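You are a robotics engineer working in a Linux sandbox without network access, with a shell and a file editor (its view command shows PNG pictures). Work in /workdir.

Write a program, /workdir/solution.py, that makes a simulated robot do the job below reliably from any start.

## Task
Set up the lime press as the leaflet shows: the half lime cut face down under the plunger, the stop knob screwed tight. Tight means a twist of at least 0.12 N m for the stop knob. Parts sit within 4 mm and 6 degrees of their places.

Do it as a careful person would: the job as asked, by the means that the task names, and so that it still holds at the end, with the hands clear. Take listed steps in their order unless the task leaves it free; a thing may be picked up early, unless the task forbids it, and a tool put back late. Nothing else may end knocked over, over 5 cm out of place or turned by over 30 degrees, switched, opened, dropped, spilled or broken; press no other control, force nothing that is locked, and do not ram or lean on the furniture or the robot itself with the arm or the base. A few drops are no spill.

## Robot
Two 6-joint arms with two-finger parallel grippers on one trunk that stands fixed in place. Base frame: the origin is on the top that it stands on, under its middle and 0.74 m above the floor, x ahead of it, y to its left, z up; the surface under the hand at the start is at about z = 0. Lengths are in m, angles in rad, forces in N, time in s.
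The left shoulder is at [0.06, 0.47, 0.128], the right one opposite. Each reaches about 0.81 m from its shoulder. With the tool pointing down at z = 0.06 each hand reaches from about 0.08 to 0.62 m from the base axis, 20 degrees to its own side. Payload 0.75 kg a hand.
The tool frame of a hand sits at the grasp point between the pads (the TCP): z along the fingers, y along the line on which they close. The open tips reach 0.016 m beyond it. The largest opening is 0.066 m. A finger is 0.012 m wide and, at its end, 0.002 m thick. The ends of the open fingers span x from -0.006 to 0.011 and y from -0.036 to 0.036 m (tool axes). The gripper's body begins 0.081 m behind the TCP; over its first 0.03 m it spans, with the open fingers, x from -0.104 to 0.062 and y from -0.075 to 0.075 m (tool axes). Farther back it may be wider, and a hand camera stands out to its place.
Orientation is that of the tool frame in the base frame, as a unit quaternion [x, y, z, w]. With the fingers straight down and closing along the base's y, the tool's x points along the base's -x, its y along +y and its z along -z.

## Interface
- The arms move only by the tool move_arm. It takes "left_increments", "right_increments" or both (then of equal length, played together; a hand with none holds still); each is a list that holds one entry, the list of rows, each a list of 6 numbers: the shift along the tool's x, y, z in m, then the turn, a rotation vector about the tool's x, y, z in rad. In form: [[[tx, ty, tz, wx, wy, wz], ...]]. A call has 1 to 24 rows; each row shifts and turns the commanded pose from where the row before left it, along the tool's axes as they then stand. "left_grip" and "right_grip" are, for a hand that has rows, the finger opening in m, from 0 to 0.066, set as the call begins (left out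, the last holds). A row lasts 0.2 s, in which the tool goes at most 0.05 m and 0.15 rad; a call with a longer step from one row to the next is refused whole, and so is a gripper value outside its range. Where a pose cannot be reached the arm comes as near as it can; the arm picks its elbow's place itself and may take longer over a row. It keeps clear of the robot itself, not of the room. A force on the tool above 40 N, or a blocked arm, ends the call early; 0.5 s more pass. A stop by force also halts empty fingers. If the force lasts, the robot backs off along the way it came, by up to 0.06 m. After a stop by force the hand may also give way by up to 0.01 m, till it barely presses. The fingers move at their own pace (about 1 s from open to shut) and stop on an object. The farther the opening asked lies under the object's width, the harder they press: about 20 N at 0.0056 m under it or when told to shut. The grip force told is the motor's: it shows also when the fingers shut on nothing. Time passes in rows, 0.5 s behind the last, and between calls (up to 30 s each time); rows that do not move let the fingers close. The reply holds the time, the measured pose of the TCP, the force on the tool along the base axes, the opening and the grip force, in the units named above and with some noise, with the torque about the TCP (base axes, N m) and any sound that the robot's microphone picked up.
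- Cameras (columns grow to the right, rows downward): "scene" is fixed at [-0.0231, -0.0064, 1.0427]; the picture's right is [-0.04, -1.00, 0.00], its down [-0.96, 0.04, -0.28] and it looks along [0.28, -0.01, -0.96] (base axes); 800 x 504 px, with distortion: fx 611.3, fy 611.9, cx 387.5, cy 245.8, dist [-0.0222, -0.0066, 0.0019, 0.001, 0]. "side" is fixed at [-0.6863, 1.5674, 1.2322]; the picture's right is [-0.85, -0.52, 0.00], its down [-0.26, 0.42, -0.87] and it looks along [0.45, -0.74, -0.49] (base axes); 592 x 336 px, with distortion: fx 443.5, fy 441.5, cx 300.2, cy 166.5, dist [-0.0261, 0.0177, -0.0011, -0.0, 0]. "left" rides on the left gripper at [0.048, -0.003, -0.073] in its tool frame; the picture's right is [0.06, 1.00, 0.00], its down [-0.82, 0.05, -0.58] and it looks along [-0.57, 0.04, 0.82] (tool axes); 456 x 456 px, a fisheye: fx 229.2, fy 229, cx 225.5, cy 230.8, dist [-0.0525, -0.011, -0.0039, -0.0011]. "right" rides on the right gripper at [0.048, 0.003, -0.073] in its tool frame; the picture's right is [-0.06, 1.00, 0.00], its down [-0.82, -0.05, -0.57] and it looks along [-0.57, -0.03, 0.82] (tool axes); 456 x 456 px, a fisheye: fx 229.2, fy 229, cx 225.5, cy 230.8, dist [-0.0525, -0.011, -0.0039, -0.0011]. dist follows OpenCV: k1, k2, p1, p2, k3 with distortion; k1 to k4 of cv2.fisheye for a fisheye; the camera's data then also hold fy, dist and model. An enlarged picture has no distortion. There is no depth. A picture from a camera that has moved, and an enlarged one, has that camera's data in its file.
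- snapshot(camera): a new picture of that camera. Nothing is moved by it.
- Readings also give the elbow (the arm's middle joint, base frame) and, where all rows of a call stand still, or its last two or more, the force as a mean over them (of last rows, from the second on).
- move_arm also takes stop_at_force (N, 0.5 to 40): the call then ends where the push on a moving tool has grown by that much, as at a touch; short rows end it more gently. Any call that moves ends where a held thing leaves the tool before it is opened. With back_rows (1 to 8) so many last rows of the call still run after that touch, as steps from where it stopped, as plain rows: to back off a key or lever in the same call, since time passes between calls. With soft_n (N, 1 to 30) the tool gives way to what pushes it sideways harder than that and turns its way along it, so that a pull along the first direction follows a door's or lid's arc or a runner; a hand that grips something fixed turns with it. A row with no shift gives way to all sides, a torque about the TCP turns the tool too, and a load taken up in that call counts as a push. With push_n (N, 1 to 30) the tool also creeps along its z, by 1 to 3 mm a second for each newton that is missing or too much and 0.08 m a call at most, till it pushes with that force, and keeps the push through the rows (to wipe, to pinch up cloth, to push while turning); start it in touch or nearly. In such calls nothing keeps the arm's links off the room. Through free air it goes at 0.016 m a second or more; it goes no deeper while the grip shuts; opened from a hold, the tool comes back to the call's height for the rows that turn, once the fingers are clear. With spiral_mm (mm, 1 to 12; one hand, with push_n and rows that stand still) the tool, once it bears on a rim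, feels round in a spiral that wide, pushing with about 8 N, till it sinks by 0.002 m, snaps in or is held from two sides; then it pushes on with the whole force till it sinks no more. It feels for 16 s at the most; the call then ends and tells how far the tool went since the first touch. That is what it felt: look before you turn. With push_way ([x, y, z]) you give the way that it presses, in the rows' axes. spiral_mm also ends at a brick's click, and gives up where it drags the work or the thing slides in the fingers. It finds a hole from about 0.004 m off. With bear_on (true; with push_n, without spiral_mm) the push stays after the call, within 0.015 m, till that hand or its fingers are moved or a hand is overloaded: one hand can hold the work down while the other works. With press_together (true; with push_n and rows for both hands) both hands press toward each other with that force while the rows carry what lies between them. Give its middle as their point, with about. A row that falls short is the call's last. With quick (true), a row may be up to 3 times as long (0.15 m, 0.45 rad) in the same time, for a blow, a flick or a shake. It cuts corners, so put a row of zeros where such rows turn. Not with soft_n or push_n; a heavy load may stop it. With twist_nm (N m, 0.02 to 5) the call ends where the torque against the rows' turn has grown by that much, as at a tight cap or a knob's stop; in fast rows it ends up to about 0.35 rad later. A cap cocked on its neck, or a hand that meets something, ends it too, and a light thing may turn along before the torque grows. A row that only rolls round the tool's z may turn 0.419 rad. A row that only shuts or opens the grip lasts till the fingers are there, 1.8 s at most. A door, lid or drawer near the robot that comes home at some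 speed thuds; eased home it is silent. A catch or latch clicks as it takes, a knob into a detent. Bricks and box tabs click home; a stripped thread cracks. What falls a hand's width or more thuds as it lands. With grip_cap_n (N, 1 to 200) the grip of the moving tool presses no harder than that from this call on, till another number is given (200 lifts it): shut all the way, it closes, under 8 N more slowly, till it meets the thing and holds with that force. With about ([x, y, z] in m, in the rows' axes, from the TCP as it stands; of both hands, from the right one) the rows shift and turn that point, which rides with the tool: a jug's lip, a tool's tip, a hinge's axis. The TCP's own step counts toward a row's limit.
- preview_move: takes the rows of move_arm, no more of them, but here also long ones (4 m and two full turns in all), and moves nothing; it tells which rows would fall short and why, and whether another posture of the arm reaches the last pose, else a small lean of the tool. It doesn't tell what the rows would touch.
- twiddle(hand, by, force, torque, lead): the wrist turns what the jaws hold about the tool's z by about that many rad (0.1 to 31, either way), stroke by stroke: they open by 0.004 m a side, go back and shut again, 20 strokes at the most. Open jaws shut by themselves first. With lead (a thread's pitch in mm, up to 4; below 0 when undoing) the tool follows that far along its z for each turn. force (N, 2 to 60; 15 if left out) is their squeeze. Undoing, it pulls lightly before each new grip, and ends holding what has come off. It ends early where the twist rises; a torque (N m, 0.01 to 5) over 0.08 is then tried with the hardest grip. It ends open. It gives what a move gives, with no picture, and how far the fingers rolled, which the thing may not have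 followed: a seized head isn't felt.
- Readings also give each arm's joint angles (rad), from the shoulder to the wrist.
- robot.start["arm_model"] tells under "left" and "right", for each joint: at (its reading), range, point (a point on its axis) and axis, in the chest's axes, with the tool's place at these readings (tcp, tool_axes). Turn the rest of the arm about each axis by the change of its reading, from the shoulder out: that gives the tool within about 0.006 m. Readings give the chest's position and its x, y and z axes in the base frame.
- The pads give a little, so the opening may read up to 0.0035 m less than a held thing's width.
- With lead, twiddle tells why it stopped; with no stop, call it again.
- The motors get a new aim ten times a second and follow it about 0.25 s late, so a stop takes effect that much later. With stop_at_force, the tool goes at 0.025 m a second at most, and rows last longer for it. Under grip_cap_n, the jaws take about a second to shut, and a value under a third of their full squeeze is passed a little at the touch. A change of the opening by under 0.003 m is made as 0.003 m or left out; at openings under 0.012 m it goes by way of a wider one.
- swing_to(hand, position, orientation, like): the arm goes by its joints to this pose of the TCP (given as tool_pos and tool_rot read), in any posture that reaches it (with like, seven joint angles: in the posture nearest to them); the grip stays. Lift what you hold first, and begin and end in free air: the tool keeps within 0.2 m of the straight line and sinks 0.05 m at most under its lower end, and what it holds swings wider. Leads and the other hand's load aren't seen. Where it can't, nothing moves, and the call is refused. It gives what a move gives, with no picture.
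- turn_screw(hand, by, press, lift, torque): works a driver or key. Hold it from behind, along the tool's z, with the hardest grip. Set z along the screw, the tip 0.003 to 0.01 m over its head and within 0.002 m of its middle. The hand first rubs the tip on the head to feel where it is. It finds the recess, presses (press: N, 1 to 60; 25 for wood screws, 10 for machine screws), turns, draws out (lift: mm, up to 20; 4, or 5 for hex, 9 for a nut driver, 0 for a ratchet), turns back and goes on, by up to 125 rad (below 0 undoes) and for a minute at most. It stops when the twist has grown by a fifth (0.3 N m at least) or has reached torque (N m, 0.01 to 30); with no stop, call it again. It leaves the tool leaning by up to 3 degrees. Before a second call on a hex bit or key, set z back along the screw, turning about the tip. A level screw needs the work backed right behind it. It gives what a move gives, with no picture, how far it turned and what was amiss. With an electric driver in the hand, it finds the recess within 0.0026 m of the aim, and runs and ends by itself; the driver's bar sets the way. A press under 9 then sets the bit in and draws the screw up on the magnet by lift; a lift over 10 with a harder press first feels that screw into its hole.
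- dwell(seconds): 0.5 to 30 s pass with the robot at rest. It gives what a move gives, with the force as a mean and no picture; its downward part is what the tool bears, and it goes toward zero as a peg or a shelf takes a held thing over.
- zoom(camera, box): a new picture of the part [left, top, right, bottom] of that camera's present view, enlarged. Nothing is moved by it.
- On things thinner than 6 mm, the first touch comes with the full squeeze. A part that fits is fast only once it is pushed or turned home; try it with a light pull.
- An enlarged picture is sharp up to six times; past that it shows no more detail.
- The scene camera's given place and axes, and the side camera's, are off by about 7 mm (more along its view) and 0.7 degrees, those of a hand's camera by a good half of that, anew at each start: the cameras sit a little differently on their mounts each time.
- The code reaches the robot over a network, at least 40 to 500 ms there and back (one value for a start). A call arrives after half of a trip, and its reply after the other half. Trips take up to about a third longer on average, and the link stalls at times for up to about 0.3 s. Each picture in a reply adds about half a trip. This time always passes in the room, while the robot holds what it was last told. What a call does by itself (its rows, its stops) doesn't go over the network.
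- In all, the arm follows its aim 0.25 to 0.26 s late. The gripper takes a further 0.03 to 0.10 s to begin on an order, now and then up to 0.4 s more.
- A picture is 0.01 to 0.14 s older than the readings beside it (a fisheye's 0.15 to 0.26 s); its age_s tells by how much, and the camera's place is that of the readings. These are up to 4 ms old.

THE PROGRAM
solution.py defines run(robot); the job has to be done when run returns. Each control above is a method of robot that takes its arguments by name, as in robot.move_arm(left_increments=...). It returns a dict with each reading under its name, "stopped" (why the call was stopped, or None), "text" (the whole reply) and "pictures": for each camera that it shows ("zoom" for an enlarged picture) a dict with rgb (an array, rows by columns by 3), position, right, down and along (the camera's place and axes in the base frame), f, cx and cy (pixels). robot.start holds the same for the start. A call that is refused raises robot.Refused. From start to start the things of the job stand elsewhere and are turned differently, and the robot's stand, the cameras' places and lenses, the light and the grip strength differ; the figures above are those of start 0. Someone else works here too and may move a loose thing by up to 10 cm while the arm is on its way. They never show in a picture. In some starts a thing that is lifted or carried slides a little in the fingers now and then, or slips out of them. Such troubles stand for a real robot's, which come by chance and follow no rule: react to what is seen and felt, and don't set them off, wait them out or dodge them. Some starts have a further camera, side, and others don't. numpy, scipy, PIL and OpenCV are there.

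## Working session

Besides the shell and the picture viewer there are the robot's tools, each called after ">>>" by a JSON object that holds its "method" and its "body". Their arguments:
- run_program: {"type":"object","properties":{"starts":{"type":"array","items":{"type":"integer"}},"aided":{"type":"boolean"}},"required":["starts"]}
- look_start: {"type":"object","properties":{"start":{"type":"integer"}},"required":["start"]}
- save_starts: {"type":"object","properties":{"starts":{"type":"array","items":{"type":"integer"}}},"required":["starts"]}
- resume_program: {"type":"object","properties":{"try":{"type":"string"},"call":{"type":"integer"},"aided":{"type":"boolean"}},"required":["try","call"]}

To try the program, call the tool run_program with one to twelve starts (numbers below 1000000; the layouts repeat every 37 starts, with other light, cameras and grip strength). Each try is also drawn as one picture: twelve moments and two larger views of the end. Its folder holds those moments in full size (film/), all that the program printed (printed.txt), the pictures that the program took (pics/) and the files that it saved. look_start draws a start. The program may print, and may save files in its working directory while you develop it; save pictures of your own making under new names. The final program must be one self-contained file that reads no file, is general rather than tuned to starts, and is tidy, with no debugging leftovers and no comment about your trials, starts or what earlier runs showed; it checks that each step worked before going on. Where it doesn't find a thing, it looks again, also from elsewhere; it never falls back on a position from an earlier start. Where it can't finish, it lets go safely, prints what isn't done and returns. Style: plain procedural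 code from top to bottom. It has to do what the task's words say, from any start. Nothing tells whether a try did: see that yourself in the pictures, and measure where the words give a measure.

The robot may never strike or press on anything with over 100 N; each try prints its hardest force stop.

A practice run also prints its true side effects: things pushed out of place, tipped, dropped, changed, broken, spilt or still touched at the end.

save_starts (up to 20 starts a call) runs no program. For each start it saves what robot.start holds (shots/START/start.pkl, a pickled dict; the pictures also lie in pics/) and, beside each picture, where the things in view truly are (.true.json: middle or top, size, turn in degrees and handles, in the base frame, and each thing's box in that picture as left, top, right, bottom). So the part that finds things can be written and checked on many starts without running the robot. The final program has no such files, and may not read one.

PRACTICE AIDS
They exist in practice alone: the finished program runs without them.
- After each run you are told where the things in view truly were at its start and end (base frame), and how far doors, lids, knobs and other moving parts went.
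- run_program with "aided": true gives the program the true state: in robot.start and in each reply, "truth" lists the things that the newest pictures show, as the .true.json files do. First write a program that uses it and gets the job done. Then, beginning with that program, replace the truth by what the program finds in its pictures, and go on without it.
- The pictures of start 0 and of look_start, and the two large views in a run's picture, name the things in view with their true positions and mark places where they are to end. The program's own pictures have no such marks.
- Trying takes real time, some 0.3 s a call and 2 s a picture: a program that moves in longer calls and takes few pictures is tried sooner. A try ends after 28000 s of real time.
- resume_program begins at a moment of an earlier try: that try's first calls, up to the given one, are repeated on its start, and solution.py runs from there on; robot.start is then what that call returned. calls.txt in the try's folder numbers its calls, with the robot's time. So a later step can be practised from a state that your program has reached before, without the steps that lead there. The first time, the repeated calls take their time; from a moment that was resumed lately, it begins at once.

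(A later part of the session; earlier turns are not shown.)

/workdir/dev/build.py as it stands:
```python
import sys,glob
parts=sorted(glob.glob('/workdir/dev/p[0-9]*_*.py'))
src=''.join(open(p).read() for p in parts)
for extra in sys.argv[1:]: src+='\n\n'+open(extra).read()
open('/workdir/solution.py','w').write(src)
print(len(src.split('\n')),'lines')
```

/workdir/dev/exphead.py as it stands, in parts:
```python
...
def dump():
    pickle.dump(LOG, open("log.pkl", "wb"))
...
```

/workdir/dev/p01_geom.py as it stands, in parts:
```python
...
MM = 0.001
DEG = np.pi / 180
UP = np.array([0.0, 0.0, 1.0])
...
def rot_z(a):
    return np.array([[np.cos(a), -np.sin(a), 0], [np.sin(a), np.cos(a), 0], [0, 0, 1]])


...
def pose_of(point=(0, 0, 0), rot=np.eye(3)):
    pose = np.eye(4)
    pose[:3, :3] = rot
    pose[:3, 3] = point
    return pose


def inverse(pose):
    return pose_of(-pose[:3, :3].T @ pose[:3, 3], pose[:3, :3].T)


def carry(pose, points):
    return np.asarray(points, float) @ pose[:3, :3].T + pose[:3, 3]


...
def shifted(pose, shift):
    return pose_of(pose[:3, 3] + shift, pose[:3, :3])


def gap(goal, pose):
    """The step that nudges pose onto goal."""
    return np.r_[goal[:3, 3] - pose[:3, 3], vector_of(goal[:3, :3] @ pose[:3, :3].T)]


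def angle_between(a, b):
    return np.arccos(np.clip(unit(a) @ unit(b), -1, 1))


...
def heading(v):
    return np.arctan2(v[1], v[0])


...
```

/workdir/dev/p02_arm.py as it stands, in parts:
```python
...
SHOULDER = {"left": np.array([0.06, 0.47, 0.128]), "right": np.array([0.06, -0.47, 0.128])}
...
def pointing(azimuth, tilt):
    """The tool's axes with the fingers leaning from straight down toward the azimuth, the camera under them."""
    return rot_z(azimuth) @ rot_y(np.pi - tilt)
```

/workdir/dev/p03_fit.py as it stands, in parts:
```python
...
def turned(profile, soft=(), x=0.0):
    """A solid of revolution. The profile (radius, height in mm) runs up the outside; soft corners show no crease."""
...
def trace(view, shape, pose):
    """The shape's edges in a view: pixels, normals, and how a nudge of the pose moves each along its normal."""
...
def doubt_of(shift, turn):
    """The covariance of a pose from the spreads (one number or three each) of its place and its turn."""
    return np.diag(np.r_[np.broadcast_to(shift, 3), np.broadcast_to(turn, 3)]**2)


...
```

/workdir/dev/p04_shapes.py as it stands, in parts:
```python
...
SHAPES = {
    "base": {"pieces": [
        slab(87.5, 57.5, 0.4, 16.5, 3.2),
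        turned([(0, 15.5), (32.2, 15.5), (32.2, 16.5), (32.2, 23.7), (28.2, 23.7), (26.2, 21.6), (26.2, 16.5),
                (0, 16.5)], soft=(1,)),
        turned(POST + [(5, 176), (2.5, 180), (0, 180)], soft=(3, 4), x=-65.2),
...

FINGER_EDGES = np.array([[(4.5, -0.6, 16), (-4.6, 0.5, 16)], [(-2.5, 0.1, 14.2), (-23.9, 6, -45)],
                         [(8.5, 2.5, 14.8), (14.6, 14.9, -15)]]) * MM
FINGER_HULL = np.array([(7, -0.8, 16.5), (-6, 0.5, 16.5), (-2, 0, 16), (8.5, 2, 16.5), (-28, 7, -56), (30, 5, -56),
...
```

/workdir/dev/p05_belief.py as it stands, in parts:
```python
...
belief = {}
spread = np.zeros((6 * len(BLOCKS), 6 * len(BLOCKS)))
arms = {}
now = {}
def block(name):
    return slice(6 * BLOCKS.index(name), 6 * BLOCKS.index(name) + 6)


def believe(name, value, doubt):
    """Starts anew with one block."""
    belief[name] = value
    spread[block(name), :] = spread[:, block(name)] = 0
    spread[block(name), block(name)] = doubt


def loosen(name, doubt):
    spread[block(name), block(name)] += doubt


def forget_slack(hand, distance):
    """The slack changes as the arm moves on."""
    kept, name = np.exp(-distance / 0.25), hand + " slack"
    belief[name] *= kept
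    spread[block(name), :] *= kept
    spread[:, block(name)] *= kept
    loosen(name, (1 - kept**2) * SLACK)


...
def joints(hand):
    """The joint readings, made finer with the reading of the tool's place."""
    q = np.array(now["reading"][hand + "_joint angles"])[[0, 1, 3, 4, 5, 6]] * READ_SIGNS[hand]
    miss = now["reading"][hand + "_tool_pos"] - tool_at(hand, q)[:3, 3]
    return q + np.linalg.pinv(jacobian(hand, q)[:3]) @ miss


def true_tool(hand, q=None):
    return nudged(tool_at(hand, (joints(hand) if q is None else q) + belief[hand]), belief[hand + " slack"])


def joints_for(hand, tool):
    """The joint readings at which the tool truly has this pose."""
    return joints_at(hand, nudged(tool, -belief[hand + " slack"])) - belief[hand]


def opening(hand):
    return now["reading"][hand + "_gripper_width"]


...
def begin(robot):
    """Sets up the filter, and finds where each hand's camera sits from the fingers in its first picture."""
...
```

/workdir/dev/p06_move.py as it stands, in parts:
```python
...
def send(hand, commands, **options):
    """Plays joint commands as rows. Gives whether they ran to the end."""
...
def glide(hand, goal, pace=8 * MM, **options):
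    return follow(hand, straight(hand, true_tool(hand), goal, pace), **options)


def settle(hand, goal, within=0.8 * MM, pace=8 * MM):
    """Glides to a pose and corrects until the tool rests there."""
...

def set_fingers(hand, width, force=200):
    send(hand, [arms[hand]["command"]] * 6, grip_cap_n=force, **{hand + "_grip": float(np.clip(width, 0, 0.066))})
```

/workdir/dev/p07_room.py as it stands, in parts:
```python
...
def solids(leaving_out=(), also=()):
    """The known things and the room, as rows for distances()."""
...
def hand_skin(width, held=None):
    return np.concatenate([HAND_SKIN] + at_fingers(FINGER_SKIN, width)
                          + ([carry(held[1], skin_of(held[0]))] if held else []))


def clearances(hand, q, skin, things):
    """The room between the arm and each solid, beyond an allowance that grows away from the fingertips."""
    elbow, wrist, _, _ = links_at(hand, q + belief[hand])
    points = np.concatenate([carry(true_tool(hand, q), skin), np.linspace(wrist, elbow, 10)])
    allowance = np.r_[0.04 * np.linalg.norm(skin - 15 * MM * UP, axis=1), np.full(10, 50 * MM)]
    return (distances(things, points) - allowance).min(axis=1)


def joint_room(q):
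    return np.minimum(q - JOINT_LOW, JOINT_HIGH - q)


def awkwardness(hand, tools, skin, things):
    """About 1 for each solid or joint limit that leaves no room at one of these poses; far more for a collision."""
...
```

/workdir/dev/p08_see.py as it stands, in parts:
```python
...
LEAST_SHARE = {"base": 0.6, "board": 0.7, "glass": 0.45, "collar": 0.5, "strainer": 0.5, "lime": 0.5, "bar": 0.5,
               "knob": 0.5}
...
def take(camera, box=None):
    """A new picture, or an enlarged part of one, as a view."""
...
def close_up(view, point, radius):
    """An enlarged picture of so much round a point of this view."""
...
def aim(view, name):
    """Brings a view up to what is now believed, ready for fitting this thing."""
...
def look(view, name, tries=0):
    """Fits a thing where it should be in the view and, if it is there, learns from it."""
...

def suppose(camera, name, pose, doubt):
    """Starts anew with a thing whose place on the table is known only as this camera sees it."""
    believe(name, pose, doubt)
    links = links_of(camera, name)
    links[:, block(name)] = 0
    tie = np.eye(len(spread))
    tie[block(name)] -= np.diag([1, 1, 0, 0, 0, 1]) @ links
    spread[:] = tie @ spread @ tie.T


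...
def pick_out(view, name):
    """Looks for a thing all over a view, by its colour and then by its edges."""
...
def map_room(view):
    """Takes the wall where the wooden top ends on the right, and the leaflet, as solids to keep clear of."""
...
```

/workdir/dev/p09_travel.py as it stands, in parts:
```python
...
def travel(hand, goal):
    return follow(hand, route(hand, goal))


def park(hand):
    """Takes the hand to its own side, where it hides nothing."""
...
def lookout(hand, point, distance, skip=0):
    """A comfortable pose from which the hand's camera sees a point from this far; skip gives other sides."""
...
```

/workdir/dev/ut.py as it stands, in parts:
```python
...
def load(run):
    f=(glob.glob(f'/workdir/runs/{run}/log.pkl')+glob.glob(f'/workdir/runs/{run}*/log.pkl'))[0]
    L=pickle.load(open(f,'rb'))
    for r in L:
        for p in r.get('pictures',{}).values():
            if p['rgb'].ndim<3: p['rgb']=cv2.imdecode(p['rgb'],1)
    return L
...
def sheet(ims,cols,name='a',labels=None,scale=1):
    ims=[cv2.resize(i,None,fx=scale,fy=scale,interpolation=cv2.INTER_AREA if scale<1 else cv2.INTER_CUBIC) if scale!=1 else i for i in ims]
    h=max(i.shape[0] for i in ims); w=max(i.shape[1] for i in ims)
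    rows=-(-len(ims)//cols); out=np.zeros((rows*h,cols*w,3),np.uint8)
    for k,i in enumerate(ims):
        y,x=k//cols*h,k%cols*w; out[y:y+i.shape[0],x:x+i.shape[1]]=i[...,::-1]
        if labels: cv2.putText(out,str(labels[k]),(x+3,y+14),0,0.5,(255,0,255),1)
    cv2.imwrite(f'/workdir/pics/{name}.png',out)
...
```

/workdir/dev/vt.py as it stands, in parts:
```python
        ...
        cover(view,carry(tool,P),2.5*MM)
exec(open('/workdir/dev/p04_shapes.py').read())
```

```bash
cd /workdir/dev; python3 - <<'E'
s=open('p05_belief.py').read()
s=s.replace('''def forget_slack(''','''def tie(name, links):
    """Lets a block share the doubt of links @ state."""
    mix = np.eye(len(spread))
    mix[block(name)] += links
    spread[:] = mix @ spread @ mix.T


def forget_slack(''')
open('p05_belief.py','w').write(s)
s=open('p08_see.py').read()
s=s.replace('''    tie = np.eye(len(spread))
    tie[block(name)] -= np.diag([1, 1, 0, 0, 0, 1]) @ links
    spread[:] = tie @ spread @ tie.T
''','''    tie(name, -np.diag([1, 1, 0, 0, 0, 1]) @ links)
''')
s=s.replace('''def suppose(''','''def look_at_held(view, hand):
    """Measures how the held thing sits in the fingers."""
    name = arms[hand]["held"][0]
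    aim(view, name)
    axes = np.kron(np.eye(2), true_tool(hand)[:3, :3])
    for slip, tries in ((1, 0), (3, 30)):
        doubt = doubt_of(np.array([2 * slip, 1, 2 * slip]) * MM, np.array([2, 4 * slip, 2]) * DEG)
        pose, share, _ = fit([view], SHAPES[name], belief[name], axes @ doubt @ axes.T, tries)
        if share > LEAST_SHARE[name] + 0.15 * (not tries):
            arms[hand]["held"] = name, inverse(true_tool(hand)) @ pose
            return True
    return False


def suppose(''')
open('p08_see.py','w').write(s)
s=open('p06_move.py').read()
s=s[:s.index('def set_fingers')]+'''def set_fingers(hand, width, force=200):
    """Opens or shuts the fingers, and waits till they rest."""
    for _ in range(4):
        before = opening(hand)
        send(hand, [arms[hand]["command"]] * 3, grip_cap_n=force, **{hand + "_grip": float(np.clip(width, 0, 0.066))})
        if abs(opening(hand) - before) < 0.4 * MM or abs(opening(hand) - width) < 1 * MM:
            break
'''
open('p06_move.py','w').write(s)
E
cat > p10_survey.py <<'E'


# ---------------------------------------------------------------- the survey

def find(names):
    """Finds things anew: with the scene camera, then with the right hand's from several sides."""
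    missing = list(names)
    for attempt in range(5):
        if attempt == 0:
            view = take("scene")
        elif "board" in belief:
            middle = belief["board"][:3, 3] + [0, (0, 0.12, -0.12, 0)[attempt - 1], 0]
            travel("right", lookout("right", middle, 0.36, attempt - 1))
            view = take("right")
        else:
            view = take("right")
        if not now["room"]:
            map_room(view)
        for name in missing:
            belief.pop(name, None)
        missing = [name for name in missing if not pick_out(view, name)]
        if not missing:
            return True
    print("Not found:", ", ".join(missing))
    return False


def calibrate(hand):
    """Learns the arm's joint offsets from the base and the board, seen from two sides."""
    for attempt in range(5):
        sure = arms[hand].get("looks", 0)
        travel(hand, lookout(hand, belief["base"][:3, 3] + 0.04 * UP, 0.27 if sure else 0.36, attempt))
        view = take(hand)
        for name in ("board", "base"):
            doubt = spread.copy()
            if look(view, name, 20 if sure else 60):
                if not sure:
                    spread[:] = doubt
                    look(view, name)
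                sure += name == "base"
        arms[hand]["looks"] = sure
        if sure >= 2:
            return True
    return False


def face_threaded_post(hand):
    """Turns the base's frame so that its x points at the post with the thread."""
    view, votes = take(hand), []
    for x in (65.2 * MM, -65.2 * MM):
        top = belief["base"] @ pose_of((x, 0, 0.15))
        near = close_up(view, carry(top, 0.02 * UP), 0.04)
        votes.append([fit([near], tip, top, doubt_of(1.2 * MM, 0.5 * DEG), 12)[1] for tip in POST_TIPS])
    lead = votes[0][0] - votes[0][1] - votes[1][0] + votes[1][1]
    if lead < 0:
        belief["base"] = belief["base"] @ pose_of(rot=rot_z(np.pi))
    return abs(lead) > 0.2
E
cat >> p04_shapes.py <<'E'
E
python3 - <<'E'
s=open('/workdir/dev/p04_shapes.py').read()
s=s.replace('''
FINGER_EDGES''','''POST_TIPS = [{"pieces": [turned([(5, 10)] + top, soft=range(7))], "faint": 0.01} for top in (
    [(5, 20), (3.8, 22), (2.95, 22), (2.95, 31.4), (2, 33), (0, 33)], [(5, 26), (2.5, 30), (0, 30)])]

FINGER_EDGES''',1)
open('/workdir/dev/p04_shapes.py','w').write(s)
E
cat > p11_handle.py <<'E'


# ---------------------------------------------------------------- taking and setting down

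STACK = ["base", "glass", "collar", "strainer", "lime", "bar"]
# The height of the fingertips on each part and its width there in mm, and the squeeze in N.
GRIPS = {"glass": (44, 51.6, 10), "collar": (9.5, 58, 10), "strainer": (10, 58, 10), "lime": (4.5, 45, 4.5),
         "bar": (45, 39.6, 18), "knob": (11, 28, 12)}
# How high each part sits over the underside of the one below, and how deep it goes into or over it, in mm.
SEATS = {"glass": (16.5, 7), "collar": (53, 7), "strainer": (14.8, 7), "lime": (13.2, 5), "bar": (25.5, 60)}
AZIMUTHS = np.arange(0, 360, 6) * DEG
HOVER = 35 * MM


def grip_on(name, azimuth, tilt):
    """The tool's pose in a part's frame, with the part's axis through the ends of the pads."""
    rot = pointing(azimuth, tilt)
    return pose_of(GRIPS[name][0] * MM * UP - rot @ np.array([7 * np.sin(tilt), 0, 15]) * MM, rot)


def seat_of(name):
    """Where a part of the stack belongs, going by the one below it."""
    below = belief[STACK[STACK.index(name) - 1]]
    point = carry(below, SEATS[name][0] * MM * UP)
    if name == "bar":
        point[:2] = belief["base"][:2, 3]
    return pose_of(point, belief["base"][:3, :3])


def costs_round(hand, pose, grip, rise, skin, things):
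    """The awkwardness of a grip on a part at this pose, and above it, for each turn about the part's axis."""
    here, costs = joints(hand), []
    for turn in AZIMUTHS:
        tool = pose @ pose_of(rot=rot_z(turn)) @ grip
        costs.append(awkwardness(hand, [tool, shifted(tool, rise * pose[:3, 2])], skin, things)
                     + 0.05 * np.linalg.norm(joints_for(hand, tool) - here))
    return np.array(costs)


def best_grip(hand, name, seat, tilts):
    """The cost and the grip that suit best both where the part lies and where it is to go."""
    skin, choices = hand_skin(min(GRIPS[name][1] + 20, 66) * MM), []
    for tilt in tilts:
        grip = grip_on(name, 0, tilt)
        take_up = costs_round(hand, belief[name], grip, HOVER, skin, solids())
        set_down = costs_round(hand, seat, grip, (SEATS.get(name, (0, 10))[1] + 15) * MM, skin, solids([name]))
        costs = take_up + (np.minimum(set_down, np.roll(set_down, len(AZIMUTHS) // 2)) if name == "bar" else set_down.min())
        choices.append((costs.min() + 0.6 * (tilt - 28 * DEG)**2, grip_on(name, AZIMUTHS[np.argmin(costs)], tilt)))
    return min(choices, key=lambda choice: choice[0])


def holding(hand):
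    return abs(opening(hand) / MM - GRIPS[arms[hand]["held"][0]][1] + 1.5) < 4.5


def let_go(hand):
    """Opens the fingers and draws the hand up."""
    name, held = arms[hand]["held"]
    believe(name, true_tool(hand) @ held, doubt_of(2.5 * MM, 4 * DEG))
    arms[hand]["held"] = None
    set_fingers(hand, (GRIPS[name][1] + 9) * MM)
    glide(hand, shifted(true_tool(hand), HOVER * UP), 5 * MM)


def pick(hand, name, seat, tilts):
    """Takes up a part in a way that lets it be set down at the seat."""
    _, width, force = GRIPS[name]
    for rise in (0.09, HOVER):
        grip = best_grip(hand, name, seat, tilts)[1]
        above = [belief[name] @ shifted(grip, r * UP) for r in np.linspace(rise, HOVER, 4)]
        travel(hand, next((tool for tool in above if joint_room(joints_for(hand, tool)).min() > 0), above[-1]))
        loosen(name, doubt_of(1.5 * MM, 1.5 * DEG))
        if not look(take(hand), name, 20):
            return False
    set_fingers(hand, (width + 20) * MM)
    settle(hand, belief[name] @ shifted(grip, HOVER * UP), 1.5 * MM)
    if not look(take(hand), name):
        return False
    glide(hand, belief[name] @ shifted(grip, 5 * MM * UP), 5 * MM)
    settle(hand, belief[name] @ grip, 0.8 * MM, 3 * MM)
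    above = shifted(true_tool(hand), HOVER * belief[name][:3, 2])
    held = inverse(true_tool(hand)) @ belief[name]
    set_fingers(hand, 0, force)
    held[1, 3] -= carry(held, GRIPS[name][0] * MM * UP)[1]
    arms[hand]["held"] = name, held
    if holding(hand) and glide(hand, above, 5 * MM) and holding(hand) and look_at_held(take(hand), hand):
        return True
    let_go(hand)
    return False


def bring(hand, seat_at, depth, guides):
    """Brings the held part over its seat, checking both by eye. Gives the tool's pose for the part in its seat."""
    name = arms[hand]["held"][0]
    skin, grip = hand_skin(min(GRIPS[name][1] + 9, 66) * MM), inverse(arms[hand]["held"][1])
    costs = costs_round(hand, seat_at(), grip, depth + 15 * MM, skin, solids())
    step = len(AZIMUTHS) // 2 if name == "bar" else 1
    turned_by = pose_of(rot=rot_z(AZIMUTHS[::step][np.argmin(costs[::step])]))
    yaw = (seat_at() @ turned_by @ grip)[:3, 1]
    for attempt in range(5):
        goal = seat_at() @ inverse(arms[hand]["held"][1])
        swing = pose_of(rot=rot_z(heading(yaw) - heading(goal[:3, 1]))) if name != "bar" else turned_by
        goal = seat_at() @ swing @ inverse(arms[hand]["held"][1])
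        above = shifted(goal, (depth + (6 if attempt else 16) * MM) * UP)
        miss = gap(above, true_tool(hand))
        if attempt > 1 and np.linalg.norm(miss[:3]) < 1.5 * MM and np.linalg.norm(miss[3:]) < 1.5 * DEG:
            break
        if attempt == 0:
            travel(hand, above)
        settle(hand, above, (1 if attempt else 3) * MM)
        view = take(hand)
        if not (holding(hand) and look_at_held(view, hand)):
            return None
        for guide in guides:
            look(view, guide, 0 if attempt else 12)
    return goal


def lower(hand, goal, gap_left):
    """Lowers the held part till it hangs just over its seat, and no farther than lets the fingers open."""
    skin, things = hand_skin(opening(hand) + 6 * MM), solids()
    while gap_left < 7 * MM and clearances(hand, joints_for(hand, shifted(goal, gap_left * UP)), skin, things).min() < 0:
        gap_left += 0.5 * MM
    for height in (gap_left + 8 * MM, gap_left + 2 * MM, gap_left):
        glide(hand, shifted(goal, height * UP), 3 * MM, touching=height < 8 * MM)


def is_seated(hand, name):
    """Looks at a part that was set down, and tells whether it sits in its place."""
    seat = seat_of(name)
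    believe(name, pose_of(seat[:3, 3], rot_z(heading(belief[name][:3, 0]))), doubt_of(3 * MM, 4 * DEG))
    tie(name, np.diag([1, 1, 1, 0, 0, 0]) @ np.eye(len(spread))[block("base")])
    view = take(hand)
    look(view, "base")
    if not look(view, name, 20):
        return False
    miss = belief[name][:3, 3] - seat_of(name)[:3, 3]
    return np.linalg.norm(miss[:2]) < 3.6 * MM and abs(miss[2]) < 2.5 * MM and angle_between(belief[name][:3, 2], UP) < 5 * DEG


def stack(name):
    """Puts one part of the stack in its place."""
    guides = STACK[:1] + STACK[1:STACK.index(name)][-2:]
    for _ in range(4):
        if pick("right", name, seat_of(name), np.arange(0, 46, 5) * DEG):
            goal = bring("right", lambda: seat_of(name), SEATS[name][1] * MM, guides)
            if goal is not None:
                lower("right", goal, 1.2 * MM)
            let_go("right")
            if goal is not None and is_seated("right", name):
                return True
        park("right")
        if not find([name]):
            break
    return False
E
cat > x_run.py <<'E'
def job(robot):
    begin(robot)
    for hand in SHOULDER:
        park(hand)
    if not find(["board", "base", "lime", "collar", "bar", "knob", "strainer", "glass"]):
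        return
    print("calibrated", calibrate("right"), face_threaded_post("right"))
    for name in STACK[1:]:
        ok = stack(name)
        print("STACK", name, ok)
        if not ok: break
    park("right")
E
cat > x_debug.py <<'E'
import pickle, time as _time, traceback
np.set_printoptions(precision=1, suppress=True, linewidth=200)
DBG = {"n": 0, "truth": {}, "log": [], "views": [], "depth": 0}
def say(*a):
    DBG["log"].append("%6.1f " % now["reading"]["time"] + " ".join(str(x) for x in a))
def _truth(name):
    t = DBG["truth"].get(name)
    return None if t is None else np.array(t["centre"])
class Spy:
    def __init__(self, robot):
        self.robot, self.start, self.Refused = robot, robot.start, robot.Refused
    def __getattr__(self, call):
        def go(**kw):
            DBG["n"] += 1
            try:
                r = getattr(self.robot, call)(**kw)
            except self.Refused as e:
                say("REFUSED", call, e); raise
            for t in r.get("truth") or []: DBG["truth"][t["name"].split()[-1]] = t
            if r.get("stopped"): say("STOPPED", call, r["stopped"])
            if call in ("twiddle",) or "sound" in r: say("TEXT", call, {k: v for k, v in r.items() if k not in now["reading"] or k == "sound"}, r["text"][:300])
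            return r
        return go
_fit = fit
def fit(views, shape, expected, doubt, tries=0):
    pose, share, info = _fit(views, shape, expected, doubt, tries)
    name = next((n for n, s in SHAPES.items() if s is shape), "other")
    v = views[0]
    if "camera" in v:
        g = gap(pose, expected); k = len(DBG["views"])
        tr = _truth(name); extra = ""
        if tr is not None:
            t = DBG["truth"][name]
            extra = "| vs truth %s tilt %.1f/%.1f" % ((carry(pose, [0, 0, t["size"][2] / 2]) - tr) / MM, angle_between(pose[:3, 2], UP) / DEG, t["tilt"])
        px = trace(v, shape, pose)[0]
        say("#%d c%d fit %s %s share %.2f n %d step %s %s" % (k, DBG["n"], v["camera"], name, share, len(px), g[:3] / MM, g[3:] / DEG), extra)
        if "png" not in v: v["png"] = cv2.imencode(".png", v["rgb"])[1]; v["mask"] = cv2.imencode(".png", v["open"])[1]
        DBG["views"].append(dict({a: b for a, b in v.items() if a not in ("tones", "open", "rgb", "blockers")}, name=name, expected=expected, doubt=doubt,
            found=pose, share=share, px=px, tries=tries, belief={n: b.copy() for n, b in belief.items()}, truth=dict(DBG["truth"]),
            held={h: a.get("held") for h, a in arms.items()}, tool={h: true_tool(h) for h in arms}, reading={a: b for a, b in now["reading"].items() if a not in ("pictures", "truth")}))
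    return pose, share, info
def _wrap(fname):
    f = globals()[fname]
    def g(*a, **k):
        t0 = _time.process_time(); r = f(*a, **k)
        words = [x for x in a if isinstance(x, str)]
        extra = ""
        if fname in ("settle", "glide", "travel"):
            m = gap(a[1], true_tool(a[0])); extra = "miss %s %s at %s F %s" % (m[:3] / MM, m[3:] / DEG, true_tool(a[0])[:3, 3] / MM, now["reading"][a[0] + "_force"])
        if fname == "set_fingers": extra = "%.1f -> %.1f F %.1f" % (a[1] / MM, opening(a[0]) / MM, now["reading"][a[0] + "_gripper_force"])
        if fname == "best_grip": extra = "cost %.2f tilt %.0f az %.0f" % (r[0], angle_between(r[1][:3, 2], -UP) / DEG, heading((belief[a[1]] @ r[1])[:3, 1]) / DEG - 90)
        if fname == "look_at_held" and r:
            G = inverse(arms[a[1]]["held"][1]); extra = "tip in part %s tilt %.1f roll %.1f" % (carry(G, [0, 0, 0.015]) / MM, angle_between(G[:3, 2], -UP) / DEG, np.arcsin(G[2, 1]) / DEG)
        if fname == "calibrate": extra = "offsets %s" % (belief[a[0]] / DEG)
        if fname == "is_seated": extra = "miss %s tilt %.1f" % ((belief[a[1]][:3, 3] - seat_of(a[1])[:3, 3]) / MM, angle_between(belief[a[1]][:3, 2], UP) / DEG)
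        say("c%d" % DBG["n"], fname, *words, r if isinstance(r, (bool, np.bool_)) else "", extra, "(%.0fs)" % (_time.process_time() - t0) if _time.process_time() - t0 > 3 else "")
        return r
    globals()[fname] = g
for _f in "settle glide travel set_fingers best_grip look_at_held calibrate is_seated pick bring find face_threaded_post stack screw_on relay".split():
    if _f in globals(): _wrap(_f)
_job = globals().get("job") or run
def run(robot):
    try:
        _job(Spy(robot))
    except Exception:
        print(traceback.format_exc()[-900:])
    open("debug.txt", "w").write("\n".join(DBG["log"]) + "\n")
    pickle.dump(DBG["views"], open("views.pkl", "wb"))
E
cat > show.py <<'E'
import sys
from ut import *
def views(run): return pickle.load(open((glob.glob(f'/workdir/runs/{run}/views.pkl')+glob.glob(f'/workdir/runs/{run}*/views.pkl'))[0],'rb'))
def tile(v,size=380,crop=True):
    im=cv2.imdecode(v['png'],1); px=v['px']
    if crop and len(px):
        c=(px.min(0)+px.max(0))/2; h=max(np.ptp(px,axis=0).max()*0.7,40)
    else: c=np.array(im.shape[1::-1])/2; h=max(im.shape)/2
    s=size/(2*h); M=np.array([[s,0,size/2-s*c[0]],[0,s,size/2-s*c[1]]])
    out=cv2.warpAffine(im,M,(size,size),flags=cv2.INTER_CUBIC)
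    for p in px: cv2.circle(out,tuple(np.round((M@[*p,1])*8).astype(int)),6,(255,0,0),-1,cv2.LINE_AA,3)
    return out
if __name__=='__main__':
    ims=[];lab=[]; crop='-f' not in sys.argv
    for a in sys.argv[1:]:
        if a=='-f': continue
        if '_' in a: V=views(a); continue
        v=V[int(a)]; ims.append(tile(v,crop=crop)); lab.append('#%s %s %.2f'%(a,v['name'],v['share']))
    sheet(ims,4,'a',lab)
E
python3 build.py x_run.py x_debug.py && python3 -c "import solution" 2>&1 | tail -3; cd /workdir && python3 -c "import solution"
```

```text
1278 lines
```

>>> {"method": "run_program", "body": {"starts": [0], "aided": true}}

```text
start 0: the program ran to its end; ended at 407 s after 241 calls; force stops 0; side effects: none; picture: runs/014_start0/film.png
truly, at the start (base frame, m): lime press base middle [0.293, 0.068, 0.092], turned -179.0 degrees; juice glass middle [0.244, -0.386, 0.03], turned 170.0 degrees; drip collar middle [0.202, -0.191, 0.012], turned 78.0 degrees; pip strainer middle [0.439, -0.089, 0.019], turned 27.0 degrees; half lime middle [0.314, -0.122, 0.023], turned 68.0 degrees; plunger bar middle [0.506, -0.23, 0.037], turned -37.0 degrees; stop knob middle [0.347, -0.209, 0.024], turned 38.0 degrees; press board middle [0.334, -0.208, 0.005], turned -91.0 degrees; lime press leaflet middle [0.607, 0.156, 0.133], turned -90.0 degrees
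truly, at the end (base frame, m): lime press base middle [0.293, 0.068, 0.092], turned -179.0 degrees; juice glass middle [0.294, 0.067, 0.048], turned -19.0 degrees; drip collar middle [0.294, 0.067, 0.082], turned 169.0 degrees; pip strainer middle [0.294, 0.066, 0.095], turned -20.0 degrees; half lime middle [0.294, 0.067, 0.112], turned 142.0 degrees; plunger bar middle [0.294, 0.067, 0.157], turned 1.0 degrees; stop knob middle [0.347, -0.209, 0.024], turned 38.0 degrees; press board middle [0.334, -0.208, 0.005], turned -91.0 degrees
calibrated True True
STACK glass True
STACK collar True
STACK strainer True
STACK lime True
STACK bar True
```

```bash
cd /workdir/runs/014_start0; cut -c1-170 debug.txt | head -120
```

```text
   1.8 c1 glide left True miss [ 1.5 -1.9 -7.2] [1.1 0.8 0.3] at [341.9  80.3 297.2] F [-2.9, 2.6, -1.6] 
   5.6 c2 glide left True miss [ -3.4  -0.4 -11.5] [ 0.8  0.1 -0.4] at [303.4 430.4 391.5] F [2.7, -0.7, -0.9] 
   7.6 c4 glide right True miss [ 0.5  0.8 -3.4] [-0.4  0.5 -0.1] at [ 320.9 -267.   293.4] F [-4.7, -4.6, -4.8] 
  10.0 c5 glide right True miss [ 0.6  3.2 -2. ] [-0.4  0.2  0.1] at [ 299.4 -433.2  382. ] F [0.3, 1.1, -3.4] 
  10.9 #0 c7 fit scene board share 0.87 n 130 step [ 0.6 -1.6 -2.8] [-0.   0.2  1.3] | vs truth [-3.4  0.4 -2.8] tilt 0.2/0.0
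  10.9 #1 c8 fit scene base share 0.84 n 617 step [ 1.3 -0.1  0.5] [ 0.1 -0.4  1.5] | vs truth [-4.2  1.7 -0. ] tilt 0.4/0.0
  10.9 #2 c9 fit scene lime share 0.97 n 116 step [ 2.  -0.9 -1.5] [0.6 0.8 0. ] | vs truth [-7.8 -1.1 -2. ] tilt 1.0/0.0
  10.9 #3 c10 fit scene collar share 0.86 n 689 step [0.  0.8 6.4] [-0.6 -4.7 -0. ] | vs truth [-8.9 -2.1  6.6] tilt 4.8/4.0
  10.9 #4 c11 fit scene bar share 0.77 n 519 step [ 0.6 -4.5  8.7] [-0.   4.3 -0.3] | vs truth [-7.   1.6  3.6] tilt 4.3/5.0
  10.9 #5 c12 fit scene knob share 0.86 n 72 step [-0.8 -0.8 -1.2] [-4.7 -6.6  0. ] | vs truth [-7.4 -0.6 -1.3] tilt 8.1/0.0
  10.9 #6 c13 fit scene strainer share 0.72 n 440 step [-5.2 -0.1  5.1] [ 0.1  0.2 -0. ] | vs truth [-10.1   2.9   3.8] tilt 0.2/0.0
  10.9 #7 c14 fit scene glass share 0.93 n 507 step [-3.   0.8  1.1] [-0.2 -0.2  0. ] | vs truth [-7.1 -1.1  1.1] tilt 0.3/0.0
  10.9 c14 find True  (10s)
  27.9 c15 travel right True miss [ 5.8 -4.2  7.5] [ 0.7 -0.1 -0.3] at [228.5 -50.1 277.4] F [-2.8, -7.0, -3.6] 
  27.9 #8 c16 fit right board share 0.95 n 55 step [-10.9  -2.7  -9.7] [ 0.2  1.8 -2.5] | vs truth [-18.2  -1.5  -9.7] tilt 1.8/0.0
  27.9 #9 c16 fit right board share 0.99 n 51 step [ 0.4 -0.3 -0.2] [-0.  -0.  -0.1] | vs truth [-5.1  0.7 -0.2] tilt 0.0/0.0
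  27.9 #10 c16 fit right base share 0.70 n 354 step [0.8 0.8 7.3] [ 1.1  1.3 -0.4] | vs truth [-5.6  0.4  6.7] tilt 1.7/0.0
  27.9 #11 c16 fit right base share 0.69 n 354 step [-0.2  0.4  0.2] [ 0.1  0.1 -0. ] | vs truth [-4.5 -0.4 -0.3] tilt 0.1/0.0
  36.4 c18 travel right True miss [ 0.7 -0.1  0.5] [-0.   0.1  0.1] at [204.5  54.3 208.5] F [-0.2, -1.6, 2.1] 
  36.4 #12 c19 fit right board share 0.94 n 41 step [ 2.8 -1.3  3.2] [-0.4  0.1  0.2] | vs truth [ 2.  -3.1  3.2] tilt 0.4/0.0
  36.4 #13 c19 fit right base share 0.76 n 387 step [-0.  -0.4  0.9] [ 0.3 -0.2  0. ] | vs truth [-4.   0.2  0.4] tilt 0.3/0.0
  36.4 c19 calibrate right True offsets [ 2.   0.3 -0.2 -3.   0.  -1.2] 
  36.4 #14 c21 fit right other share 0.42 n 70 step [-0.1  0.5  0.3] [-0.1 -0.  -0. ] 
  36.4 #15 c21 fit right other share 0.56 n 59 step [0.2 0.5 1. ] [ 0.  0. -0.] 
  36.4 #16 c22 fit right other share 0.71 n 67 step [0.4 0.1 1.3] [ 0.  0. -0.] 
  36.4 #17 c22 fit right other share 0.56 n 57 step [-0.4 -0.   0.4] [0.1 0.  0. ] 
  36.4 c22 face_threaded_post right True  
  36.4 c22 best_grip right glass  cost 1.39 tilt 45 az -78 
  49.6 c24 travel right True miss [-2.1 -0.8 -2.3] [-0.   0.2 -0.1] at [ 243.3 -380.5  151.6] F [2.8, 6.9, 0.6] 
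  49.6 #18 c25 fit right glass share 0.90 n 171 step [ 3.7  0.6 -0.1] [-0.7 -0.  -0. ] | vs truth [ 3.1 -1.9  1.2] tilt 1.0/0.0
  49.6 c25 best_grip right glass  cost 1.34 tilt 45 az -78 
  53.6 c26 travel right True miss [-1.3 -0.3  0.1] [-0.   0.   0.1] at [ 246.  -380.2   93.8] F [-0.1, 0.7, 3.3] 
  53.6 #19 c27 fit right glass share 0.85 n 249 step [0.2 1.3 0.3] [-0.1  0.1 -0. ] | vs truth [ 2.6 -1.1  1.2] tilt 1.0/0.0
  55.4 c28 set_fingers right  71.6 -> 66.0 F 0.0 
  56.4 c29 glide right True miss [-0.8  0.1 -0.1] [-0.1  0.1  0.1] at [ 245.7 -379.6   94. ] F [-2.6, -3.9, 0.0] 
  56.4 c29 settle right True miss [-0.8  0.1 -0.1] [-0.1  0.1  0.1] at [ 245.7 -379.6   94. ] F [-2.6, -3.9, 0.0] 
  56.4 #20 c30 fit right glass share 0.85 n 248 step [ 0.1  0.2 -0. ] [0. 0. 0.] | vs truth [ 2.5 -1.3  0.9] tilt 0.9/0.0
  58.8 c31 glide right True miss [ 1.7 -0.1  1.6] [-0.1 -0.   0. ] at [ 243.2 -379.9   62.3] F [0.6, 1.4, 2.6] 
  60.0 c32 glide right True miss [ 0.5 -0.  -0.5] [ 0.1  0.1 -0.1] at [ 244.4 -380.    59.4] F [-0.5, 0.7, 3.5] 
  60.0 c32 settle right True miss [ 0.5 -0.  -0.5] [ 0.1  0.1 -0.1] at [ 244.4 -380.    59.4] F [-0.5, 0.7, 3.5] 
  63.4 c34 set_fingers right  0.0 -> 51.7 F 10.2 
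  65.8 c35 glide right True miss [ 0.5 -0.3 -1.9] [ 0.2  0.4 -0. ] at [ 243.9 -379.1   96.3] F [1.4, -0.4, -5.8] 
  65.8 #21 c36 fit right glass share 0.78 n 245 step [-0.3  0.6  0.5] [0.5 0.2 0. ] | vs truth [ 2.5 -2.4  1.3] tilt 0.7/0.0
  65.8 c36 look_at_held right True tip in part [ 0.9 -3.5 47.6] tilt 45.6 roll 0.2 
  65.8 c36 pick right glass True  (4s)
  87.4 c40 travel right True miss [2.7 1.3 7.8] [ 0.9  0.3 -0.4] at [287.9  59.6  89.7] F [1.1, -0.1, 1.8] 
  88.6 c41 glide right True miss [ 3.8 -0.2  3.7] [ 0.5 -0.2 -0.5] at [286.8  61.   93.8] F [2.2, 4.6, -4.6] 
  89.6 c42 glide right True miss [-1.3  0.9  0.6] [ 0.1 -0.1  0.2] at [291.9  59.9  96.9] F [2.0, 2.3, -5.7] 
  89.6 c42 settle right True miss [-1.3  0.9  0.6] [ 0.1 -0.1  0.2] at [291.9  59.9  96.9] F [2.0, 2.3, -5.7] 
  89.6 #22 c43 fit right glass share 0.60 n 248 step [-0.1 -0.2  0.1] [ 0.   0.1 -0. ] | vs truth [-9.3  4.8  1. ] tilt 0.2/0.0
  89.6 c43 look_at_held right True tip in part [ 0.8 -3.7 47.4] tilt 45.6 roll 0.1 
  89.6 #23 c43 fit right base share 0.79 n 541 step [-6.7  3.2  1.8] [-0.1  0.2  1. ] | vs truth [-8.8  3.3  1.3] tilt 0.2/0.0
  91.5 c44 glide right True miss [-0.1 -0.2  0.2] [-0.2  0.2  0. ] at [290.5  63.8  87.2] F [1.3, -0.4, 3.0] 
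  91.5 c44 settle right True miss [-0.1 -0.2  0.2] [-0.2  0.2  0. ] at [290.5  63.8  87.2] F [1.3, -0.4, 3.0] 
  91.5 #24 c45 fit right glass share 0.61 n 248 step [ 0.1 -0.1  0.1] [0.1 0.  0. ] | vs truth [-3.4  3.6 -0.6] tilt 0.3/0.0
  91.5 c45 look_at_held right True tip in part [ 1.  -3.9 47.3] tilt 45.5 roll 0.0 
  91.5 #25 c45 fit right base share 0.79 n 587 step [-0.6  0.2  0.1] [ 0.1 -0.1  0.2] | vs truth [-3.4  2.5 -0.4] tilt 0.1/0.0
  91.5 c45 bring right   (3s)
  93.0 c46 glide right True miss [1.4 0.3 0.2] [ 0.1 -0.  -0.2] at [289.   63.2  83.3] F [-0.9, -1.0, 1.6] 
  94.2 c47 glide right True miss [ 0.7  1.3 -1.8] [ 0.  -0.4  0. ] at [289.6  62.3  79.3] F [0.2, 1.3, 4.2] 
  95.4 c48 glide right True miss [ 1.5 -1.1 -1.6] [-0.4 -0.1 -0.3] at [288.9  64.7  77.1] F [-0.8, -3.8, 1.7] 
  97.0 c49 set_fingers right  60.6 -> 60.5 F 0.1 
  99.4 c50 glide right True miss [3.5 0.  1. ] [-0.1 -0.3 -0.2] at [285.4  64.7 111.1] F [1.3, 1.6, -4.9] 
  99.4 #26 c51 fit right base share 0.81 n 527 step [ 0.4 -0.   0.5] [ 0.1 -0.2  0.1] | vs truth [-2.5  2.1 -0. ] tilt 0.2/0.0
  99.4 #27 c51 fit right glass share 0.72 n 239 step [-0.9  1.   1.1] [ 0.4 -0.1 -0. ] | vs truth [-2.8  1.7 -0.4] tilt 0.4/0.0
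  99.4 c51 is_seated right glass True miss [-0.9  1.   1. ] tilt 0.4 
  99.4 c51 stack glass True  (7s)
  99.4 c51 best_grip right collar  cost 2.27 tilt 45 az 0 
 119.5 c55 travel right True miss [ 1.5 -0.7 -4.2] [-0.5 -0.3  0.4] at [ 183.3 -189.4  121.5] F [0.4, 6.5, -2.5] 
 119.5 #28 c56 fit right collar share 0.81 n 279 step [ 1.7  1.1 -3.6] [0.3 0.4 0.1] | vs truth [0.4 1.1 0.1] tilt 4.4/4.0
 119.5 c56 best_grip right collar  cost 2.41 tilt 45 az 0 
 123.8 c57 travel right True miss [-0.9  2.6  0.5] [-0.  -0.1  0.6] at [ 192.3 -192.5   59.3] F [0.0, -0.1, 2.9] 
 123.8 #29 c58 fit right collar share 0.74 n 369 step [-1.   0.3 -0.5] [0.2 0.6 0. ] | vs truth [-0.7  1.3  0.4] tilt 3.8/4.0
 127.4 c60 set_fingers right  78.0 -> 65.6 F 0.1 
 128.4 c61 glide right True miss [-0.3 -0.2 -0.8] [-0.2  0.4 -0.3] at [ 191.5 -189.8   60.3] F [1.0, 0.2, -5.3] 
 128.4 c61 settle right True miss [-0.3 -0.2 -0.8] [-0.2  0.4 -0.3] at [ 191.5 -189.8   60.3] F [1.0, 0.2, -5.3] 
 128.4 #30 c62 fit right collar share 0.72 n 367 step [0.1 0.1 0.5] [ 0.  0. -0.] | vs truth [-0.4  1.1  1. ] tilt 3.8/4.0
 130.8 c63 glide right True miss [-0.4 -0.6 -1. ] [-0.2 -0.2  0.2] at [ 193.6 -189.4   30.9] F [-1.3, 0.8, 3.5] 
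 132.2 c64 glide right True miss [-0.4  0.1  1.4] [0.3 0.1 0.2] at [ 193.9 -190.    23.5] F [0.2, -0.2, 3.0] 
 133.2 c65 glide right True miss [-0.  -0.1  1.4] [0.3 0.  0.1] at [ 193.6 -189.9   23.5] F [-0.6, 4.8, -5.0] 
 134.2 c66 glide right True miss [ 0.4 -0.2 -0.5] [-0.2 -0.1 -0.1] at [ 193.1 -189.8   25.4] F [-1.2, 6.0, -3.5] 
 134.2 c66 settle right True miss [ 0.4 -0.2 -0.5] [-0.2 -0.1 -0.1] at [ 193.1 -189.8   25.4] F [-1.2, 6.0, -3.5] 
 137.6 c68 set_fingers right  0.0 -> 56.8 F 9.4 
 139.8 c69 glide right True miss [-0.  -0.8  0.2] [-0.4  0.1 -0.1] at [ 190.9 -189.    60.1] F [1.4, 0.4, -5.3] 
 139.8 #31 c70 fit right collar share 0.78 n 276 step [-0.5 -0.1  0. ] [-0.  -0.4 -0. ] | vs truth [-0.4  1.1  0.5] tilt 4.3/4.0
 139.8 c70 look_at_held right True tip in part [ 3.7  0.1 13.4] tilt 44.6 roll 0.3 
 139.8 c70 pick right collar True  (5s)
 160.5 c74 travel right True miss [1.4 0.5 3.2] [ 0.5  0.  -0.4] at [288.3  63.5 114.5] F [-3.7, -7.2, 0.2] 
 161.5 c75 glide right True miss [ 0.  -0.5 -0.5] [0.  0.  0.2] at [289.7  64.4 118.1] F [1.7, 2.8, -4.3] 
 161.5 c75 settle right True miss [ 0.  -0.5 -0.5] [0.  0.  0.2] at [289.7  64.4 118.1] F [1.7, 2.8, -4.3] 
 161.5 #32 c76 fit right collar share 0.82 n 277 step [ 0.   0.1 -0.1] [-0. -0.  0.] | vs truth [-4.5  2.4 -0.1] tilt 0.1/1.0
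 161.5 c76 look_at_held right True tip in part [ 3.6  0.1 13.5] tilt 44.6 roll 0.3 
 161.5 #33 c76 fit right base share 0.80 n 516 step [-1.2  0.1  1.2] [ 0.2 -0.1  0.2] | vs truth [-3.8  2.1  0.7] tilt 0.2/0.0
 161.5 #34 c76 fit right glass share 0.78 n 192 step [-0.2  0.1 -0.2] [ 0. -0. -0.] | vs truth [-2.7  1.9 -0.7] tilt 0.5/0.0
 163.4 c77 glide right True miss [-0.4  1.1  0.5] [-0.1  0.1  0.1] at [289.9  62.7 107.1] F [-0.9, -1.8, 1.7] 
 164.4 c78 glide right True miss [ 1.3 -0.4 -0.5] [-0.  -0.1  0.1] at [288.2  64.1 108.2] F [-5.0, -7.3, -1.1] 
 165.4 c79 glide right True miss [ 0.4 -0.7 -0.6] [ 0.  -0.2 -0. ] at [289.1  64.4 108.2] F [-5.6, -7.2, 0.5] 
 166.4 c80 glide right True miss [ 0.  -0.4  0.6] [-0.1  0.1 -0.2] at [289.5  64.1 107. ] F [4.8, 7.2, -0.7] 
 166.4 c80 settle right True miss [ 0.  -0.4  0.6] [-0.1  0.1 -0.2] at [289.5  64.1 107. ] F [4.8, 7.2, -0.7] 
 166.4 #35 c81 fit right collar share 0.79 n 277 step [-0.  -0.1 -0. ] [-0.1 -0.   0. ] | vs truth [-3.6  2.1 -1.2] tilt 0.1/0.0
 166.4 c81 look_at_held right True tip in part [ 3.6  0.1 13.5] tilt 44.6 roll 0.3 
 166.4 #36 c81 fit right base share 0.79 n 528 step [-0.5 -0.  -0. ] [ 0.  -0.   0.1] | vs truth [-3.1  2.  -0.5] tilt 0.1/0.0
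 166.4 #37 c81 fit right glass share 0.79 n 183 step [-0.1  0.1 -0.1] [ 0.   0.1 -0. ] | vs truth [-2.7  1.9 -0.6] tilt 0.5/0.0
 166.4 c81 bring right   (3s)
 168.0 c82 glide right True miss [-1.4 -0.3  0.7] [-0.2  0.  -0. ] at [291.   64.  103.1] F [-1.7, -1.5, 1.5] 
 169.2 c83 glide right True miss [-1.  -0.3  2.4] [ 0.1 -0.   0. ] at [290.5  64.   95.4] F [-1.0, -0.8, 2.4] 
 170.2 c84 glide right True miss [-0.3  0.2  1.2] [-0.   0.1 -0. ] at [289.9  63.5  94.6] F [6.1, 9.0, -0.9] 
 173.2 c86 set_fingers right  67.0 -> 66.0 F 0.1 
 175.6 c87 glide right True miss [0.1 0.6 0.9] [0.1 0.  0.1] at [290.   62.2 128.8] F [1.1, 2.0, -4.8] 
 175.6 #38 c88 fit right base share 0.70 n 496 step [ 0.2 -0.1  0.1] [ 0. -0.  0.] | vs truth [-2.5  1.8 -0.4] tilt 0.1/0.0
 175.6 #39 c88 fit right collar share 0.80 n 362 step [ 0.6  0.1 -0.2] [0.2 0.1 0. ] | vs truth [-3.   2.6 -0.8] tilt 0.3/0.0
 175.6 c88 is_seated right collar True miss [ 0.6  0.  -0.2] tilt 0.3 
 175.6 c88 stack collar True  (8s)
 175.6 c88 best_grip right strainer  cost 2.64 tilt 10 az 78 
 184.6 c90 travel right True miss [-3.   2.4 -1.9] [-0.3 -0.2  0.3] at [440.  -89.1 129.6] F [-9.1, -6.6, -2.1] 
 184.6 #40 c91 fit right strainer share 0.77 n 153 step [ 0.9 -1.1 -4.5] [-0.5 -0.2 -0. ] | vs truth [-0.8  2.9 -1.8] tilt 0.3/0.0
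 184.6 c91 best_grip right strainer  cost 2.83 tilt 10 az 78 
 188.6 c92 travel right True miss [ 0.2  0.5 -0.3] [ 0.3  0.  -0.2] at [437.  -87.3  69.2] F [1.6, 0.4, 3.6] 
 188.6 #41 c93 fit right strainer share 0.83 n 219 step [-1.   0.6 -0.8] [0.  0.1 0. ] | vs truth [-2.4  3.9 -1.8] tilt 0.2/0.0
 190.5 c94 set_fingers right  78.0 -> 66.0 F 0.1 
```

View /workdir/runs/014_start0/film.png

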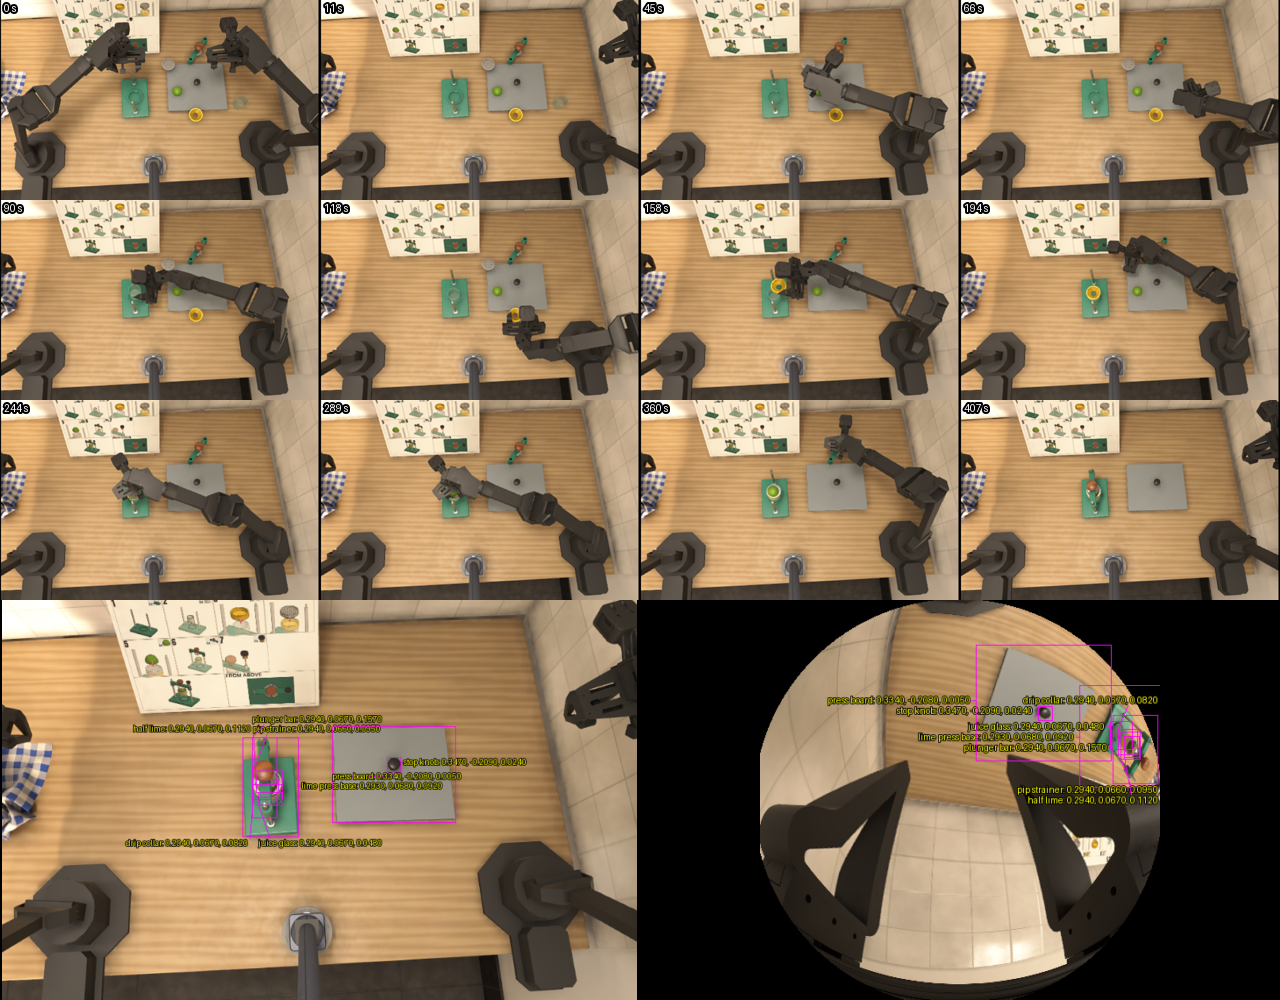

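```bash
cd /workdir/runs/014_start0; grep -E "best_grip|look_at_held|is_seated|set_fingers|STOP|TEXT" debug.txt | tail -n +14 | cut -c1-120 | awk '!/look_at_held/ || ++k%4==1'; tail -3 calls.txt | cut -c1-200; head -3 calls.txt | cut -c1-200
```

```text
 139.8 c70 look_at_held right True tip in part [ 3.7  0.1 13.4] tilt 44.6 roll 0.3 
 173.2 c86 set_fingers right  67.0 -> 66.0 F 0.1 
 175.6 c88 is_seated right collar True miss [ 0.6  0.  -0.2] tilt 0.3 
 175.6 c88 best_grip right strainer  cost 2.64 tilt 10 az 78 
 184.6 c91 best_grip right strainer  cost 2.83 tilt 10 az 78 
 190.5 c94 set_fingers right  78.0 -> 66.0 F 0.1 
 198.2 c100 set_fingers right  0.0 -> 57.2 F 9.6 
 213.7 c106 look_at_held right True tip in part [-0.   0.7  9.8] tilt 9.8 roll 0.2 
 241.9 c133 set_fingers right  67.0 -> 66.0 F 0.1 
 244.4 c135 is_seated right strainer True miss [ 0.9 -1.2  0.4] tilt 0.4 
 244.4 c135 best_grip right lime  cost 4.25 tilt 10 az -30 
 253.9 c138 best_grip right lime  cost 5.21 tilt 10 az -36 
 260.1 c141 set_fingers right  65.0 -> 66.0 F 0.1 
 273.3 c151 set_fingers right  0.0 -> 42.2 F 3.3 
 275.7 c153 look_at_held right True tip in part [ 2.5 -1.6  4.3] tilt 8.1 roll -0.0 
 310.9 c180 look_at_held right True tip in part [ 3.  -1.9  3.3] tilt 5.4 roll -0.0 
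 324.5 c192 set_fingers right  54.0 -> 54.1 F 0.2 
 326.9 c194 is_seated right lime True miss [ 0.5  0.5 -0.4] tilt 0.3 
 326.9 c194 best_grip right bar  cost 0.75 tilt 30 az -6 
 336.3 c197 best_grip right bar  cost 0.66 tilt 30 az -6 
 343.3 c200 set_fingers right  59.6 -> 59.2 F 0.1 
 360.0 c214 set_fingers right  0.0 -> 38.9 F 17.2 
 379.9 c227 look_at_held right True tip in part [-4.4 -2.8 47.3] tilt 29.6 roll -1.2 
 394.1 c236 set_fingers right  48.6 -> 48.8 F 0.1 
 396.6 c238 is_seated right bar True miss [ 1.3 -0.   0.8] tilt 0.7 
239 403.1 s move_arm
240 405.7 s move_arm
241 406.5 s swing_to
1 1.8 s move_arm
2 5.6 s move_arm
3 6.4 s swing_to
```

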